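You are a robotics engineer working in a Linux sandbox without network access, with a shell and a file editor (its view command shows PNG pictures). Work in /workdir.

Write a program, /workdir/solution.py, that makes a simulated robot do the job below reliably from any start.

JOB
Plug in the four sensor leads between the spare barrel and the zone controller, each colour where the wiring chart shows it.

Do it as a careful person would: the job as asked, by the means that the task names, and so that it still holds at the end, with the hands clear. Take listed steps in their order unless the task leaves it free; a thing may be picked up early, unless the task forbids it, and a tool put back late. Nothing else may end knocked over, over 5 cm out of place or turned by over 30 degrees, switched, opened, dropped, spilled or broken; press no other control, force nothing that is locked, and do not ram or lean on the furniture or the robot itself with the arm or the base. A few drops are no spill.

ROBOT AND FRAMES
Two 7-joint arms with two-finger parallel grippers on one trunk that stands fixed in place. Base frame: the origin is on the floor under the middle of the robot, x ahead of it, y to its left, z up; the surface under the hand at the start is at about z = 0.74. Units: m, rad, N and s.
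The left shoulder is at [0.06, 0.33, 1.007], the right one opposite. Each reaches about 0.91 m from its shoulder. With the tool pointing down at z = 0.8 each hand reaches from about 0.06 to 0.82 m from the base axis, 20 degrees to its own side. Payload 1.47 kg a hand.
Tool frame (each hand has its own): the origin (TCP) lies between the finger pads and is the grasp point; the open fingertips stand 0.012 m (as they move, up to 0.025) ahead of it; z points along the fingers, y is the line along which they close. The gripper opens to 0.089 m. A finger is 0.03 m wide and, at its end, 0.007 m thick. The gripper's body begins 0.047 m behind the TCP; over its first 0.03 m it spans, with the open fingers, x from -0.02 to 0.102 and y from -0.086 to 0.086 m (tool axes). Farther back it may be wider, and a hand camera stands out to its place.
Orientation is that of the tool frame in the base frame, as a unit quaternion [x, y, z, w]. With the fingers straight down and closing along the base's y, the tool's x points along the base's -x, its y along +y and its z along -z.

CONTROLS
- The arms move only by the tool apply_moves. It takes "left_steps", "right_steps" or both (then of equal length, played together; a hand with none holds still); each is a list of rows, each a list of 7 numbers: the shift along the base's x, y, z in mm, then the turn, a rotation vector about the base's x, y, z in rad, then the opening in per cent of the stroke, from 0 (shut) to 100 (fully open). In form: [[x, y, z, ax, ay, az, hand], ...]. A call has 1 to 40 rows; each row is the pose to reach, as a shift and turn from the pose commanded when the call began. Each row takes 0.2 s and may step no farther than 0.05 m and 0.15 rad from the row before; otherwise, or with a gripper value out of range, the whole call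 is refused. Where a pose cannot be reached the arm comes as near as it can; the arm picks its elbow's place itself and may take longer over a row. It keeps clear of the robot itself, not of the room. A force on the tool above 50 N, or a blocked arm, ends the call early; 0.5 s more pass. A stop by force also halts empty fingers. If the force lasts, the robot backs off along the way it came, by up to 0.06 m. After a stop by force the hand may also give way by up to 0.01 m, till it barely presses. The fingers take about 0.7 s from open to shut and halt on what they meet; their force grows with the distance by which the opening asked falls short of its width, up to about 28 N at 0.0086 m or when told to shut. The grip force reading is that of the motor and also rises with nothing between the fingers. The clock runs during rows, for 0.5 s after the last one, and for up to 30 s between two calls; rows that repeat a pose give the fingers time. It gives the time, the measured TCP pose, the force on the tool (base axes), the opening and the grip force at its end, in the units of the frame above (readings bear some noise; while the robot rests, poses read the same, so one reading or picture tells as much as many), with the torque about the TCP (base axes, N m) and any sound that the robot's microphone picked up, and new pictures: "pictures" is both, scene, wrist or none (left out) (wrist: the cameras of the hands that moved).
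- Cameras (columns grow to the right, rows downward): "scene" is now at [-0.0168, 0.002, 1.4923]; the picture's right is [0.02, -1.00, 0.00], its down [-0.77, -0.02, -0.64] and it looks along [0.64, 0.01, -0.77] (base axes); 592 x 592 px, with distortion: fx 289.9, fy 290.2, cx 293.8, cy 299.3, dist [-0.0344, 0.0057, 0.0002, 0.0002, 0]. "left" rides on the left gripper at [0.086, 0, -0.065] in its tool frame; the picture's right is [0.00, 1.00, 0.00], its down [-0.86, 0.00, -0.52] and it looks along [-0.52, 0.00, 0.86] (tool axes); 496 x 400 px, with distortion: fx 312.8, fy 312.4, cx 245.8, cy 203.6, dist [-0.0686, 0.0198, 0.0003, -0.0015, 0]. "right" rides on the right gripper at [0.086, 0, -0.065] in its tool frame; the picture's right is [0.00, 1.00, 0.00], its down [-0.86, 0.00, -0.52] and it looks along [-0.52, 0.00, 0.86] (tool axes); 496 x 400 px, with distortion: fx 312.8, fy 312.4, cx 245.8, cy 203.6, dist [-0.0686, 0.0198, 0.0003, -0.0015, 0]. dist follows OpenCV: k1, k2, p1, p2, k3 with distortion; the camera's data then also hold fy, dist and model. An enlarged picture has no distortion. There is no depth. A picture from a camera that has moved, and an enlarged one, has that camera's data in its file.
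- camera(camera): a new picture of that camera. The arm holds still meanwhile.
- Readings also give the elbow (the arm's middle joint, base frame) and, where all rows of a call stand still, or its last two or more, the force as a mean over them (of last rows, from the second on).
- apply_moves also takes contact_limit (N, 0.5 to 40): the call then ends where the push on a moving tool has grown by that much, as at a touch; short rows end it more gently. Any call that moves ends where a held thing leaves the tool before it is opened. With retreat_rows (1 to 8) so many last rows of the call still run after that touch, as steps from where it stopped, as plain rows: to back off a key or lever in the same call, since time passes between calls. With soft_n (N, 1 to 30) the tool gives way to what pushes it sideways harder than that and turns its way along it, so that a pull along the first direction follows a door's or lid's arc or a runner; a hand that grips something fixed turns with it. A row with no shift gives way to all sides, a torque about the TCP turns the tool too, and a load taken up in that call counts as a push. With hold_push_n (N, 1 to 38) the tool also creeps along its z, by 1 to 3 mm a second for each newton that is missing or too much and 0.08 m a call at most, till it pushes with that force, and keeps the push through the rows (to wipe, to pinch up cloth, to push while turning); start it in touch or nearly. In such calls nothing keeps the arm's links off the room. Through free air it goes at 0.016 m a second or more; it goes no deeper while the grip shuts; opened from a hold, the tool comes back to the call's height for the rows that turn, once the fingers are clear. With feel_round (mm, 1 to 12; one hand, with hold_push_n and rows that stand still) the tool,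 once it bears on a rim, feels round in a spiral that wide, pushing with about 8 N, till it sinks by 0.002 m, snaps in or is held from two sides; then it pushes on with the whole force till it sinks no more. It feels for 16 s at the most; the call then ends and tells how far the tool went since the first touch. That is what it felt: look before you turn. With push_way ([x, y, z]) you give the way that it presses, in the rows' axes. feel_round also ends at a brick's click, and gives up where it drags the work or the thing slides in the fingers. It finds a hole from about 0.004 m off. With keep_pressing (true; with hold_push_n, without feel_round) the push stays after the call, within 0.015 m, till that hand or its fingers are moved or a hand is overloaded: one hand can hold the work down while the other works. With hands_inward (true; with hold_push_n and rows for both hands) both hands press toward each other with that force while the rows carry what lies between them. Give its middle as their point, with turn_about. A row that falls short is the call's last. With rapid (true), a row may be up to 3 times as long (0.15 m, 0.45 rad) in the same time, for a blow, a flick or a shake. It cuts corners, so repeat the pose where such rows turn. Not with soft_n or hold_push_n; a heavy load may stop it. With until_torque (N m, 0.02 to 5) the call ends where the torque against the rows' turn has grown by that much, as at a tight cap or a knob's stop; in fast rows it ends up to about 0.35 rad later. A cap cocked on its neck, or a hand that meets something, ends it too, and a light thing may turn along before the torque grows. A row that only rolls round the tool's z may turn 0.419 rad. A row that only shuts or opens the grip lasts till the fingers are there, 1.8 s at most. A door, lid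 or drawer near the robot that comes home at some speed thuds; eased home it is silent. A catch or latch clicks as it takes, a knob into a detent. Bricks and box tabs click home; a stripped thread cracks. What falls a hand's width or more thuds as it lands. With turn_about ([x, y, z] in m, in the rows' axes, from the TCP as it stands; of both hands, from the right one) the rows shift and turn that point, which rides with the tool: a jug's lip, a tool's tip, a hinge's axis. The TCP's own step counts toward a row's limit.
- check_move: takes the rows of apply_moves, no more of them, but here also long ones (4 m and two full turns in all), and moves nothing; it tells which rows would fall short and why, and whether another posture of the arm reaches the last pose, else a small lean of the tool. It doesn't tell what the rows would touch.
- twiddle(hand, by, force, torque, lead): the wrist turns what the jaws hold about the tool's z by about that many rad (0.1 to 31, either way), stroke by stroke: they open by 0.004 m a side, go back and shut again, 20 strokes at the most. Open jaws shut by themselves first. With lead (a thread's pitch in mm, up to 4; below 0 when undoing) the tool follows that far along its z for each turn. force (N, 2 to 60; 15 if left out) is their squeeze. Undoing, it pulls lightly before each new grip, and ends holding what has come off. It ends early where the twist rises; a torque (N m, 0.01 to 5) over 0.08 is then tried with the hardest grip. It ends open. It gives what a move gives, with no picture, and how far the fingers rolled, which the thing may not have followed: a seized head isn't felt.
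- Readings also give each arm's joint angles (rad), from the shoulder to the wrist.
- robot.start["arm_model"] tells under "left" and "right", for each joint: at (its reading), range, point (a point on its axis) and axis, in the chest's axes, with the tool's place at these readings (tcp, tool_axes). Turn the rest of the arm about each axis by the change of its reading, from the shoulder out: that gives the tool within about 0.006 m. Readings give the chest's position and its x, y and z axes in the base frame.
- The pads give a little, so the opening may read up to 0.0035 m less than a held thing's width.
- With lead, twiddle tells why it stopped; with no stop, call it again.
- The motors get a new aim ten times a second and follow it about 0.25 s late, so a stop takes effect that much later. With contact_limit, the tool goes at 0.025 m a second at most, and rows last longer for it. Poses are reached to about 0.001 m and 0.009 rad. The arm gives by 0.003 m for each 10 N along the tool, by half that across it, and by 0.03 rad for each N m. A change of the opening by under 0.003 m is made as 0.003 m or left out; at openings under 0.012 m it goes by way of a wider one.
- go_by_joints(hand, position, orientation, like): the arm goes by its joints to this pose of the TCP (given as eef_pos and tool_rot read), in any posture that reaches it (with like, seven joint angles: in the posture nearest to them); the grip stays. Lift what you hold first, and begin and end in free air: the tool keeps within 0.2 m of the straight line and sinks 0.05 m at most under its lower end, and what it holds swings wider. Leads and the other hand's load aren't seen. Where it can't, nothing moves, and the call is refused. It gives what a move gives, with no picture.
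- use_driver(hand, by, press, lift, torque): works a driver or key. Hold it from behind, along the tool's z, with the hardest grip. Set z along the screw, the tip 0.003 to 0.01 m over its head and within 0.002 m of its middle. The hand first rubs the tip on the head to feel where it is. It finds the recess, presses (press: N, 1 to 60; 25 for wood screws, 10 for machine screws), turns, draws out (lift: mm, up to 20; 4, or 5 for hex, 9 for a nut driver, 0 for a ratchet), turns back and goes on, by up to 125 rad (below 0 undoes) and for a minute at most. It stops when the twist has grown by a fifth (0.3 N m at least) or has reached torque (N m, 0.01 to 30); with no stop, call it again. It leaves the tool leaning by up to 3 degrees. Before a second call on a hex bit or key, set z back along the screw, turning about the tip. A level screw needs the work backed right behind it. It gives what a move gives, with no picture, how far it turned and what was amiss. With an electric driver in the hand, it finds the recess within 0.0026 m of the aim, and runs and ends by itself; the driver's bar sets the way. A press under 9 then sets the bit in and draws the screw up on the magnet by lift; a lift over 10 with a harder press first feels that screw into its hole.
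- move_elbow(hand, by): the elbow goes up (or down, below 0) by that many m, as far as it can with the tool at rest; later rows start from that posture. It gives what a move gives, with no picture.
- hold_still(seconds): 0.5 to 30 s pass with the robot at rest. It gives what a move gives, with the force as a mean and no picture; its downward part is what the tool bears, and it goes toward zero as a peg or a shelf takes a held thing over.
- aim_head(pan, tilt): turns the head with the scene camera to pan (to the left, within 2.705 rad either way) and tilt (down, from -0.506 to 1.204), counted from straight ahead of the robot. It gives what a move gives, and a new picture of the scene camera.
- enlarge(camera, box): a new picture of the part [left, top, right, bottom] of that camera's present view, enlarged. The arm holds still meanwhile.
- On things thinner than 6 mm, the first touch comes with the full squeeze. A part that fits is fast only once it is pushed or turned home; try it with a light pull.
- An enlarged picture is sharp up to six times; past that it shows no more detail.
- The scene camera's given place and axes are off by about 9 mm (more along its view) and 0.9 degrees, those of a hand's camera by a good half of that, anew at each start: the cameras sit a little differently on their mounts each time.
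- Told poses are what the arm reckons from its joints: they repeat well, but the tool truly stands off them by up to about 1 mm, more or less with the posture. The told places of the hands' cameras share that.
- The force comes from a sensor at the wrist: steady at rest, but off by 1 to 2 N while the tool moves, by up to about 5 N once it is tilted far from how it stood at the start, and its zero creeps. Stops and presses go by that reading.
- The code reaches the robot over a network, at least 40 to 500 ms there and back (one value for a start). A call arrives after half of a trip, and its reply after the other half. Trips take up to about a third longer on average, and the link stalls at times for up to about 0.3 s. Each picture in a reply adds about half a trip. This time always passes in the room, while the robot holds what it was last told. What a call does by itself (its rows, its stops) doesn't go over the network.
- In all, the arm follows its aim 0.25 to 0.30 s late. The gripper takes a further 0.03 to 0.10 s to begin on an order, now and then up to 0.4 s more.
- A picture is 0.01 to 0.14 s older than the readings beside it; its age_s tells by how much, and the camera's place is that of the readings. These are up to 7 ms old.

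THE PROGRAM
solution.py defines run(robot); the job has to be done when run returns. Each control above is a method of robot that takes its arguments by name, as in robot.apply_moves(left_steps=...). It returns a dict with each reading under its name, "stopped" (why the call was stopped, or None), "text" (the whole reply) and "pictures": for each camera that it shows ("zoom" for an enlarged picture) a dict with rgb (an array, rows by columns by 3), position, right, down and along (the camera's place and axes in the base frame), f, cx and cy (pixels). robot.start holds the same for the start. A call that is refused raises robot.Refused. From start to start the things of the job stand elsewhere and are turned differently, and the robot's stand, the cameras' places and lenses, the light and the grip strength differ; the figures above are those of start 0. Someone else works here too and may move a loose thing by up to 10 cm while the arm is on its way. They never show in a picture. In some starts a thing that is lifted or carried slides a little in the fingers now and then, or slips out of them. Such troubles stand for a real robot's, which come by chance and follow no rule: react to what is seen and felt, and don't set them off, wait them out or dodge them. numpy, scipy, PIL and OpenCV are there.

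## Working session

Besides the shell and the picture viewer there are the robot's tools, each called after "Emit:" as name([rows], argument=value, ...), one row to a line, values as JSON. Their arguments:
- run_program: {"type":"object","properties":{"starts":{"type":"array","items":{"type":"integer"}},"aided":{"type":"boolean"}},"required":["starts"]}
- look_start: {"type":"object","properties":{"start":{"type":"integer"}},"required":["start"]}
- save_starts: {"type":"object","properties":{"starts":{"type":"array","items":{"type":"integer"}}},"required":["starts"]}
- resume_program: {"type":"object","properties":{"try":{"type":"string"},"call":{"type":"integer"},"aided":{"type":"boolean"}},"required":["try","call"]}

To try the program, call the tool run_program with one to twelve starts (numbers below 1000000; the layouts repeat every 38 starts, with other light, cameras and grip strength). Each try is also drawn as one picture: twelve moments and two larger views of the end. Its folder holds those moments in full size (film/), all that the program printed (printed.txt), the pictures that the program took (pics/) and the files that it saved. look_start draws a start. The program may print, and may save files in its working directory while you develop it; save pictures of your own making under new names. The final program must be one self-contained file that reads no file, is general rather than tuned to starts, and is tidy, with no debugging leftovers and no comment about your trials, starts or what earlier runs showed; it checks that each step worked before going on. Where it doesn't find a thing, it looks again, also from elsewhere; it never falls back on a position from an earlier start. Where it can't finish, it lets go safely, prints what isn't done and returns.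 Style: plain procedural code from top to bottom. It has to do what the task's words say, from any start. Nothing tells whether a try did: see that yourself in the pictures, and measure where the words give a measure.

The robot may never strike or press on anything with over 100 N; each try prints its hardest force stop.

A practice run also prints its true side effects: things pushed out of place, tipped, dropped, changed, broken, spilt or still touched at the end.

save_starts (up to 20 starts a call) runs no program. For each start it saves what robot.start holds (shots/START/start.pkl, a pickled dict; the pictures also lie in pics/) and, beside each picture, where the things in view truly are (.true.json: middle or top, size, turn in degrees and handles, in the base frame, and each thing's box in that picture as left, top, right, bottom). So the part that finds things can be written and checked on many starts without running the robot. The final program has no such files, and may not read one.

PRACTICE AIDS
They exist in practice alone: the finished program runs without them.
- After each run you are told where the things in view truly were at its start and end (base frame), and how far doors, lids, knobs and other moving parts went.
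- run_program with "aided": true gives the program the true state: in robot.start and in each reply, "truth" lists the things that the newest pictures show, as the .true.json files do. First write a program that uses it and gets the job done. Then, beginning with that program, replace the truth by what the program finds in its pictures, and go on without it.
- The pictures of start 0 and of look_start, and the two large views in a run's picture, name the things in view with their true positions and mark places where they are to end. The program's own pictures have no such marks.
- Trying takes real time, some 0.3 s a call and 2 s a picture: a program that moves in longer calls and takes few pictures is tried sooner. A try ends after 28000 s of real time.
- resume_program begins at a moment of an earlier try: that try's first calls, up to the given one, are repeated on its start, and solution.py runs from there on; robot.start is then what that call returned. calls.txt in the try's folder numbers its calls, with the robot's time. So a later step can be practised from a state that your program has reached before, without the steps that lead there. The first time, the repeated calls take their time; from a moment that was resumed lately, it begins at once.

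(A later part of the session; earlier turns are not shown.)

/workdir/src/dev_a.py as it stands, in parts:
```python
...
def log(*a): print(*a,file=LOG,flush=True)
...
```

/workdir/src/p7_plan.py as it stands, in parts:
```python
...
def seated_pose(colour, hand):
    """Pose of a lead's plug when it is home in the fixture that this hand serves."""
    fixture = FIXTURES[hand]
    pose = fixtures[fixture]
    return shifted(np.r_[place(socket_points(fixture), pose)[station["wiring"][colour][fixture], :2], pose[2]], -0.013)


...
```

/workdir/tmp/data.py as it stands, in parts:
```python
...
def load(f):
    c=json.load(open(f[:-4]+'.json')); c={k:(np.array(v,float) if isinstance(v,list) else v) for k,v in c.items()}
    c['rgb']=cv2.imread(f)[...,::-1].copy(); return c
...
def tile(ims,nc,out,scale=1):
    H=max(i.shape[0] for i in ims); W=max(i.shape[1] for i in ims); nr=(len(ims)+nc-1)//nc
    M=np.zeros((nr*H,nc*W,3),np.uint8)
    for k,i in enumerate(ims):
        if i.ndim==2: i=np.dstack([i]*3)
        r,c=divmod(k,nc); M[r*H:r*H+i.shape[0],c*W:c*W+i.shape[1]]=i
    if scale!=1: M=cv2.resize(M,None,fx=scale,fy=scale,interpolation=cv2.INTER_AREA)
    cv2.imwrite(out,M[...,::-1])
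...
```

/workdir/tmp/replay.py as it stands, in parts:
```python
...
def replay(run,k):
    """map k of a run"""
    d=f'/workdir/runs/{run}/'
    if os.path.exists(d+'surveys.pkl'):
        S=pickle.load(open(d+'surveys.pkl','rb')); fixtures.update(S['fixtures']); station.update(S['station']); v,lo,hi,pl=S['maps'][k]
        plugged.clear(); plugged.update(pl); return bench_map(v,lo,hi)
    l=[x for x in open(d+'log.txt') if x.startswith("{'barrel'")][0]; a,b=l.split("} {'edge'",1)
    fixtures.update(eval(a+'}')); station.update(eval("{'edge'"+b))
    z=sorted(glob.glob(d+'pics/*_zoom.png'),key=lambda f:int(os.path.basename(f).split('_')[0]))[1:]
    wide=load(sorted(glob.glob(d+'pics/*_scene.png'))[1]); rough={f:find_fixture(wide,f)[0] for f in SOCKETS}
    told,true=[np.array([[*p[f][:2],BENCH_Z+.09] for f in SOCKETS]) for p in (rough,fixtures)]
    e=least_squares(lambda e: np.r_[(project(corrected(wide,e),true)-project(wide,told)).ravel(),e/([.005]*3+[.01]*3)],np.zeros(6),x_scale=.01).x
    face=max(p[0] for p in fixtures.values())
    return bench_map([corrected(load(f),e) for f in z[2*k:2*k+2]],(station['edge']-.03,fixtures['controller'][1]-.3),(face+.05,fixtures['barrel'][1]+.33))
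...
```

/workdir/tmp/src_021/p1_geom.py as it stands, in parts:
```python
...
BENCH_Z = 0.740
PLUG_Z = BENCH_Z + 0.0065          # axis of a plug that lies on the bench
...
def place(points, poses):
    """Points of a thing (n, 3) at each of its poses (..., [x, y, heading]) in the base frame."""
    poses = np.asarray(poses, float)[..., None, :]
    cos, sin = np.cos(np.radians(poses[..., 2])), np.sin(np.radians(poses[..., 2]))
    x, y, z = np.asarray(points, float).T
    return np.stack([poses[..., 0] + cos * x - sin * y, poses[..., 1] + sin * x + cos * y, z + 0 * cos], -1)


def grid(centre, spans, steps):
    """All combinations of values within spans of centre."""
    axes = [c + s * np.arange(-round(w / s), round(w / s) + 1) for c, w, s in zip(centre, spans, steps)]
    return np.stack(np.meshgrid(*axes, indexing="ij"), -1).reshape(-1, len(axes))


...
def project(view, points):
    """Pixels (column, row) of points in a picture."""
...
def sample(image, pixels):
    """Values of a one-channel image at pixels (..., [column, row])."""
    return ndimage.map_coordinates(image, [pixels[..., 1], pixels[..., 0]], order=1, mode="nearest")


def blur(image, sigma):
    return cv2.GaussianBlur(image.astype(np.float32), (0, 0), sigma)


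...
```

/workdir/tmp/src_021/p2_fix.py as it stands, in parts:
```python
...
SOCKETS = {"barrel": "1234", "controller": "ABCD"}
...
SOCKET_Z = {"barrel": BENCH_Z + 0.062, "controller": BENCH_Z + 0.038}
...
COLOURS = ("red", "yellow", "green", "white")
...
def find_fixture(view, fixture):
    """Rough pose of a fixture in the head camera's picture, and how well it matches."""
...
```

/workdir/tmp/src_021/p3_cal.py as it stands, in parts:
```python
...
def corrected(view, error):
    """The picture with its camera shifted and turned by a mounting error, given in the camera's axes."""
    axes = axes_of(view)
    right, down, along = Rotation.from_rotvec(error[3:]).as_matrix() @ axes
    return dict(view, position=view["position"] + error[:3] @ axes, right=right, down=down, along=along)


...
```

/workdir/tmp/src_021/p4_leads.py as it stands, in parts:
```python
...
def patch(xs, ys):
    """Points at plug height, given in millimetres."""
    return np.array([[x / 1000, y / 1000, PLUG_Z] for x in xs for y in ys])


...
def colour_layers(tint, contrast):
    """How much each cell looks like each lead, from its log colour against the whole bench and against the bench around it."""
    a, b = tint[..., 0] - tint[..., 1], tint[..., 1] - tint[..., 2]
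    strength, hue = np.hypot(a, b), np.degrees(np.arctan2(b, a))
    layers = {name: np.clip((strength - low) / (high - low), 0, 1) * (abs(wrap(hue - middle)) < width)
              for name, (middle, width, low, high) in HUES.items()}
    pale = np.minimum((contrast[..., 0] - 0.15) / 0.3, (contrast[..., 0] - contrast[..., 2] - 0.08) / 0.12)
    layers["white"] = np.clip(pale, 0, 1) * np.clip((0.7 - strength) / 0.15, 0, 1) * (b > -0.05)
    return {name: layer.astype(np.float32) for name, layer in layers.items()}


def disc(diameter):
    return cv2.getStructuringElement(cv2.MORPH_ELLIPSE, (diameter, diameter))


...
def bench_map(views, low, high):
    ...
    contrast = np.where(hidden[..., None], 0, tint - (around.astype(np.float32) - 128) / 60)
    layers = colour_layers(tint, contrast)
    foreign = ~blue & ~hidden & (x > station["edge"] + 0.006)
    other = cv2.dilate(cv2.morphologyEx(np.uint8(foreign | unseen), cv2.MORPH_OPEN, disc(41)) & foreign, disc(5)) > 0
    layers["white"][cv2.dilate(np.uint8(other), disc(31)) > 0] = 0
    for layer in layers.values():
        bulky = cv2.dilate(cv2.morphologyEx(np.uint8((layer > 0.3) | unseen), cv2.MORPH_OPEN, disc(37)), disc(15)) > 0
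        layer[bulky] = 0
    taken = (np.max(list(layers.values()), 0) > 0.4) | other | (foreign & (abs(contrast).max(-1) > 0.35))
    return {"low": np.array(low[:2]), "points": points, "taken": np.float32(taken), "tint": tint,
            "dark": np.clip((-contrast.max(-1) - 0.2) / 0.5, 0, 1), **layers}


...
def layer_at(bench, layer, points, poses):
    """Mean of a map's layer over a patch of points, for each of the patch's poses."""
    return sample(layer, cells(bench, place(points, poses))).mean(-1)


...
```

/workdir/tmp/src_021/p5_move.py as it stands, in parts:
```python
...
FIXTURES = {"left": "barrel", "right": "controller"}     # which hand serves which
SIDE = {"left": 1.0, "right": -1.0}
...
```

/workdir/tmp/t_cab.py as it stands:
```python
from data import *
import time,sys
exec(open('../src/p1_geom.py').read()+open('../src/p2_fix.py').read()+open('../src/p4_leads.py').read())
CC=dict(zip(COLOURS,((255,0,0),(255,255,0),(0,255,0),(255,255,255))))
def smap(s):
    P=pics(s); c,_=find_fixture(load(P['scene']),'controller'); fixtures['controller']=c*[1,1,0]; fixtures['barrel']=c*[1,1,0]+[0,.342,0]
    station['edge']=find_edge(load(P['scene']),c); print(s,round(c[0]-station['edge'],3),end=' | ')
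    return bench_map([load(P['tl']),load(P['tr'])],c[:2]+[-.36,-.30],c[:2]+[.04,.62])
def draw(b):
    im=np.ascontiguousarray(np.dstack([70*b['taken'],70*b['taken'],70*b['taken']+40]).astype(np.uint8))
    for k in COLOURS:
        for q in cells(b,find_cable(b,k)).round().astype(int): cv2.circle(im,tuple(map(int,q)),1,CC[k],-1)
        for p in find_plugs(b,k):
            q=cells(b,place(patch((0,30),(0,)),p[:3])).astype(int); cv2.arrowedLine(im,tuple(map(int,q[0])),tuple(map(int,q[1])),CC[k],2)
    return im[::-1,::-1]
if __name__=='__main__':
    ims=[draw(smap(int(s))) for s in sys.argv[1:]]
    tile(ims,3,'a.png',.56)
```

View /workdir/tmp/a.png

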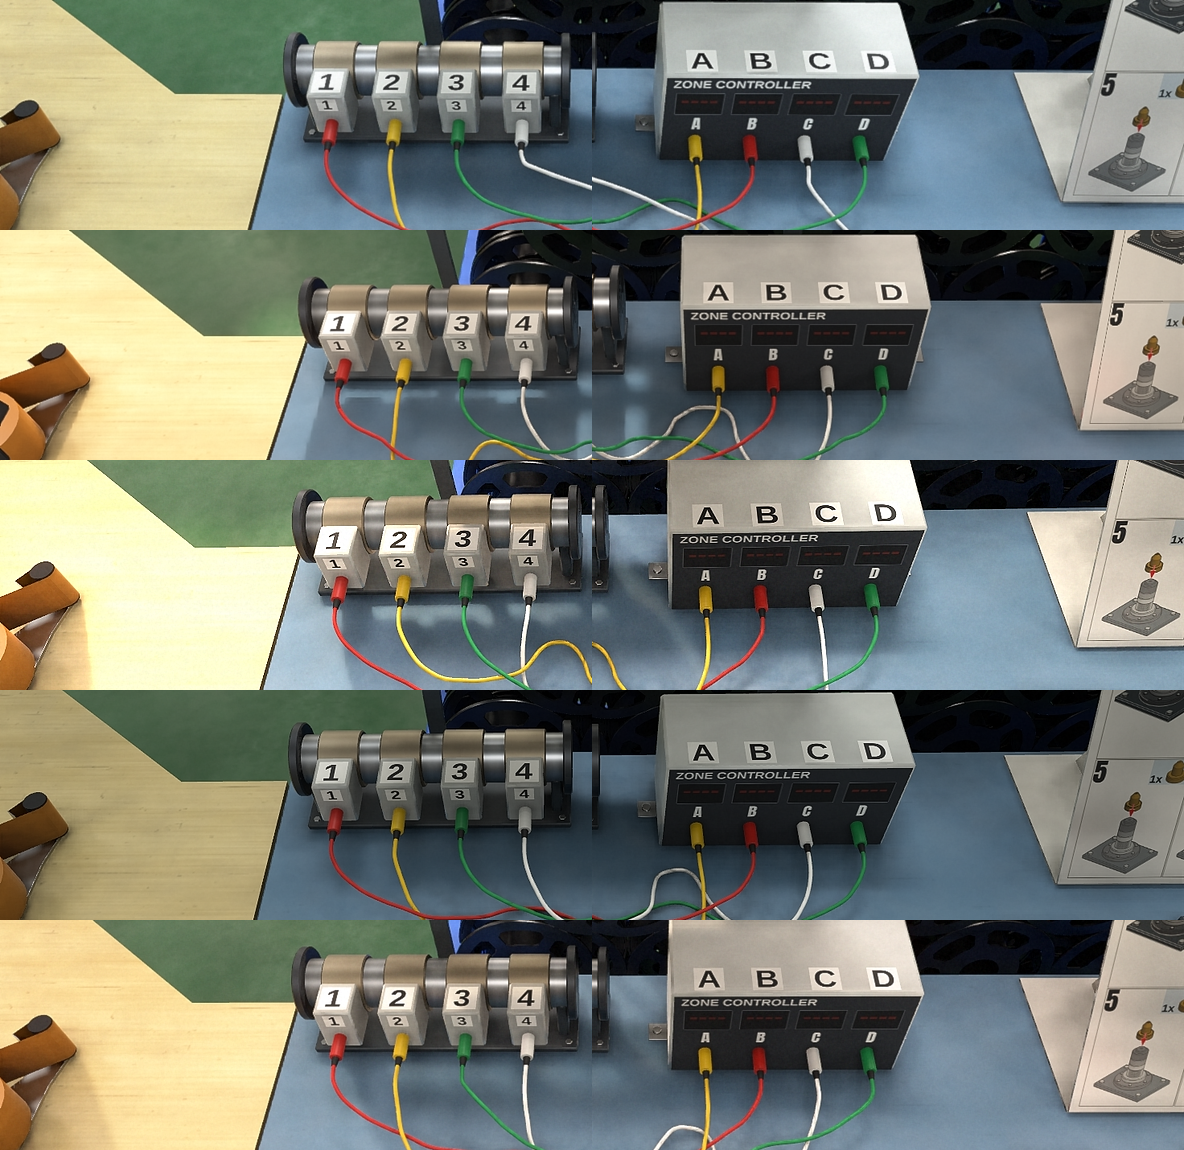

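```bash
cd /workdir && python - <<'E'
import re
p=open('src/p4_leads.py').read()
p=p.replace('''    taken = (np.max(list(layers.values()), 0) > 0.4) | other | (foreign & (abs(contrast).max(-1) > 0.35))
    return {"low": np.array(low[:2]), "points": points, "taken": np.float32(taken), "tint": tint,
''','''    taken = (np.max(list(layers.values()), 0) > 0.4) | other
    return {"low": np.array(low[:2]), "points": points, "other": other, "taken": np.float32(taken), "tint": tint,
''')
p=p.rstrip('\n')+'''


def crossings(bench, upper, lower):
    """In how many places the one lead lies on top of the other, which shows on both sides of it."""
    below = blur(bench[lower], 0.8)
    found = (bench[upper] > 0.5) & (below < 0.3) & (cv2.dilate(below, disc(21)) > 0.5)
    poses = bench["points"][found][:, None] * [1, 1, 0] + grid((0, 0, 90), (0, 0, 90), (1, 1, 10))
    sides = [[layer_at(bench, below, patch(side * np.array(xs), (0,)), poses) for side in (1, -1)] for xs in ((5, 7, 9), (10, 13, 16))]
    found[found] = np.min(sides, 1).max((0, 2)) > 0.5
    return cv2.connectedComponents(cv2.dilate(np.uint8(found), disc(9)))[0] - 1


'''
open('src/p4_leads.py','w').write(p)
E
cd tmp && cat > t_cr.py <<'E'
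from t_cab import *
for s in range(24):
    b=smap(s); print([f'{u[0]}>{l[0]}:{n}' for u in COLOURS for l in COLOURS if u!=l for n in [crossings(b,u,l)] if n],end='\n' if s%3==2 else '   ')
E
python t_cr.py
cat > t_seat.py <<'E'
from replay import *
import replay as R
def views(run,k):
    d=f'/workdir/runs/{run}/'; replay(run,0)
    z=sorted(glob.glob(d+'pics/*_zoom.png'),key=lambda f:int(os.path.basename(f).split('_')[0]))[1:]
    wide=load(sorted(glob.glob(d+'pics/*_scene.png'))[1]); rough={f:find_fixture(wide,f)[0] for f in SOCKETS}
    told,true=[np.array([[*p[f][:2],BENCH_Z+.09] for f in SOCKETS]) for p in (rough,fixtures)]
    e=least_squares(lambda e: np.r_[(project(corrected(wide,e),true)-project(wide,told)).ravel(),e/([.005]*3+[.01]*3)],np.zeros(6),x_scale=.01).x
    return [[corrected(load(f),e) for f in z[2*k:2*k+2]] for k in (0,len(z)//2-1)]
def seen(view,colour,hand):
    points=patch((-12,-9,-6),(-11,-3,0,3,11))+[0,0,SOCKET_Z[FIXTURES[hand]]-PLUG_Z]
    poses=grid(seated_pose(colour,hand),(0,.004,0),(1,.001,1))
    px=project(view,place(points,poses))
    sh=np.log(np.stack([sample(view['rgb'][...,c].astype(float),px) for c in range(3)],-1)+10).reshape(-1,3,5,3).mean(1)
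    return (sh[:,1:4,None]-sh[:,None,[0,4]]).max(-1).min((1,2)).max()
for s in (1,3,12,13,19,17,5,14):
    for V in views(f'021_start{s}',0):
        print(s,*['%5.2f'%seen(V[h=='left'],c,h) for c in COLOURS for h in SIDE],end=' | ')
    print()
E
python t_seat.py
```

```text
0 0.332 | ['w>y:2', 'w>g:1']   1 0.334 | ['w>y:3']   2 0.324 | ['r>g:1', 'w>y:1']
3 0.32 | []   4 0.332 | ['r>g:2', 'y>g:1', 'g>r:2', 'w>y:2']   5 0.338 | ['w>y:5']
6 0.334 | ['y>w:1', 'w>y:6']   7 0.326 | ['y>r:1', 'y>w:3', 'w>y:4']   8 0.33 | ['r>g:2', 'y>w:1', 'g>r:1', 'w>y:3']
9 0.324 | ['w>y:5']   10 0.326 | ['w>y:2']   11 0.312 | ['w>y:1']
12 0.34 | ['w>y:1']   13 0.32 | ['w>y:2']   14 0.328 | ['w>y:1']
15 0.324 | ['w>y:1']   16 0.334 | ['r>g:3', 'y>r:1', 'g>r:1', 'w>y:5']   17 0.34 | ['r>g:2', 'y>w:3', 'g>r:3', 'w>y:2']
18 0.344 | ['w>y:3']   19 0.328 | ['y>g:2', 'w>y:1']   20 0.332 | ['w>y:3']
21 0.324 | ['y>w:1', 'w>y:5']   22 0.338 | ['r>g:1', 'g>r:1', 'w>y:5']   23 0.322 | ['y>w:1', 'w>y:1']
1 -0.00  0.00 -0.01  0.02  0.02  0.01 -0.03  0.02 | 1  1.21  1.35  1.17  1.54  0.65  0.98  1.29  1.62 | 
3 -0.19  0.02  0.04  0.01 -0.01  0.00 -0.05 -0.00 | 3  0.64  1.26  1.07  1.53  0.58  0.95  1.04  1.53 | 
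12 -0.13  0.00  0.00  0.03 -0.01  0.02 -0.06 -0.00 | 12  1.14  1.45  1.30  1.64  0.77  1.00  1.38  1.76 | 
13  0.04 -0.00 -0.04  0.01  0.02  0.01  0.00  0.00 | 13  1.27  1.38  1.34  1.60  0.77  0.98  1.52  1.65 | 
19 -0.04  0.01 -0.03  0.02 -0.02  0.01 -0.01  0.00 | 19  1.17  1.40  1.39  1.63  0.84  1.06  1.59  1.61 | 
17  0.01  0.02  0.03  0.03  0.03  0.01 -0.01 -0.01 | 17 -0.01  0.03  0.04  0.02  0.76  1.06  1.54  1.80 | 
5  0.06  0.02 -0.02  0.02  0.02  0.01 -0.12 -0.01 | 5  0.02  0.01 -0.03 -0.00  0.01 -0.01 -0.10  0.02 | 
14  0.02  0.01  0.00  0.00  0.01  0.01 -0.04  0.01 | 14 -0.01  0.01  0.01  0.01 -0.00  0.01  1.44  1.50 | 
```

```bash
cd /workdir/tmp && cat > t_lay.py <<'E'
from t_cab import *
ims=[]
for s in (5,9,16,21):
    b=smap(s); sl=np.s_[20:230,60:440] if s!=16 else np.s_[20:230,500:880]
    im=np.clip(np.exp(b['tint'])*[90,125,160],0,255).astype(np.uint8)[sl][::-1,::-1]
    L=(255*np.dstack([np.maximum(b['white'],b['red']),np.maximum(b['yellow'],b['green']*.5),b['white']])).astype(np.uint8)[sl][::-1,::-1]
    ims+=[im,L]
tile(ims,4,'a.png',1.15)
E
python t_lay.py >/dev/null
```

```text
(no output)
```

View /workdir/tmp/a.png

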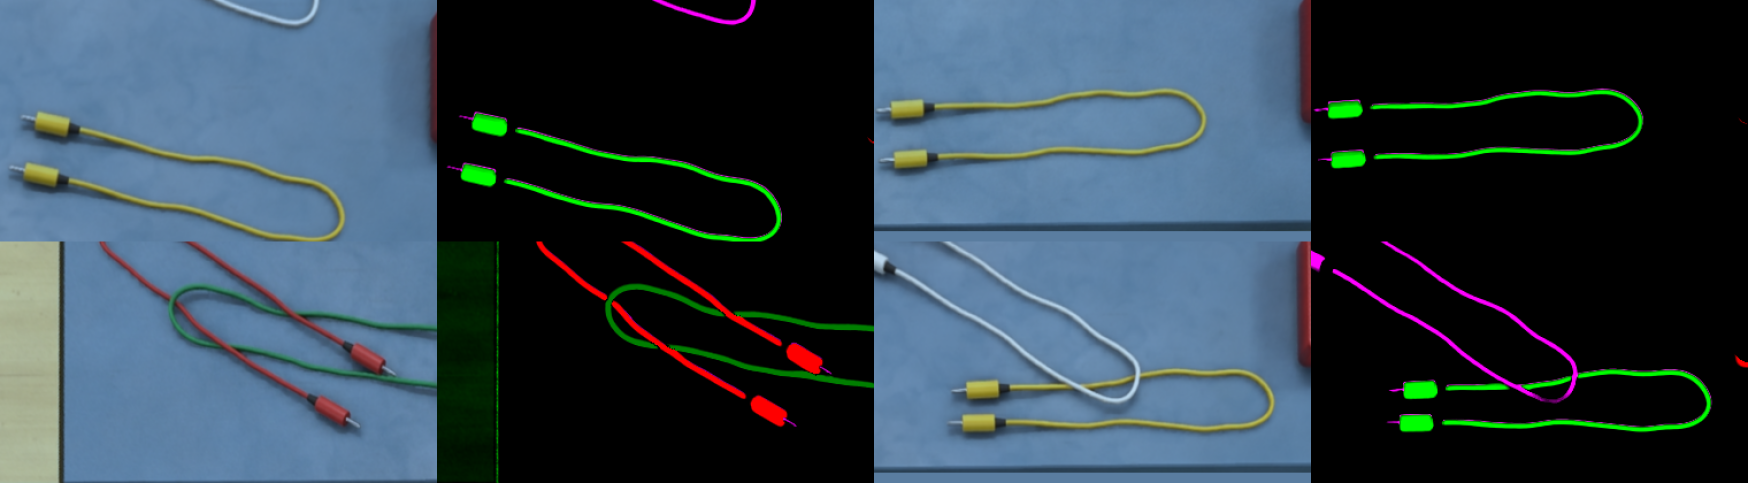

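```bash
cd /workdir && python - <<'E'
p=open('src/p4_leads.py').read()
p=p.replace("return {name: layer.astype(np.float32) for name, layer in layers.items()}","return {name: ndimage.grey_opening(layer.astype(np.float32), (2, 2)) for name, layer in layers.items()}")
p=p.replace("found = (bench[upper] > 0.5) & (below < 0.3)","found = (blur(bench[upper], 0.8) > 0.6) & (below < 0.25)")
open('src/p4_leads.py','w').write(p)
E
cd tmp && python t_cr.py
```

```text
0 0.332 | ['w>g:1']   1 0.334 | []   2 0.324 | ['r>g:1']
3 0.32 | []   4 0.332 | ['r>g:2', 'g>r:2']   5 0.338 | []
6 0.334 | ['y>w:1']   7 0.326 | ['y>w:3', 'w>y:3']   8 0.33 | ['r>g:2', 'y>w:1', 'g>r:1', 'w>y:1']
9 0.324 | []   10 0.326 | []   11 0.312 | []
12 0.34 | []   13 0.32 | []   14 0.328 | []
15 0.324 | []   16 0.334 | ['r>g:3', 'g>r:1']   17 0.34 | ['r>g:2', 'y>w:3', 'g>r:3', 'w>y:1']
18 0.344 | []   19 0.328 | []   20 0.332 | []
21 0.324 | ['y>w:1', 'w>y:2']   22 0.338 | ['r>g:1', 'g>r:1', 'w>y:2']   23 0.322 | ['y>w:1']
```

```bash
cd /workdir && python - <<'E'
p=open('src/p4_leads.py').read()
p=p.replace('''    found[found] = np.min(sides, 1).max((0, 2)) > 0.5
''','''    broken = layer_at(bench, below, patch((0,), range(-6, 7)), poses) < 0.1
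    found[found] = ((np.min(sides, 1).max(0) > 0.5) & broken).any(1)
''')
open('src/p4_leads.py','w').write(p)
E
cd tmp && python t_cr.py
```

```text
0 0.332 | []   1 0.334 | []   2 0.324 | ['r>g:1']
3 0.32 | []   4 0.332 | ['r>g:2', 'g>r:2']   5 0.338 | []
6 0.334 | ['y>w:1']   7 0.326 | ['y>w:3', 'w>y:1']   8 0.33 | ['r>g:2', 'y>w:1', 'w>y:1']
9 0.324 | []   10 0.326 | []   11 0.312 | []
12 0.34 | []   13 0.32 | []   14 0.328 | []
15 0.324 | []   16 0.334 | ['r>g:3', 'g>r:1']   17 0.34 | ['r>g:1', 'y>w:3', 'g>r:3']
18 0.344 | []   19 0.328 | []   20 0.332 | []
21 0.324 | ['w>y:2']   22 0.338 | ['g>r:1', 'w>y:2']   23 0.322 | ['y>w:1']
```

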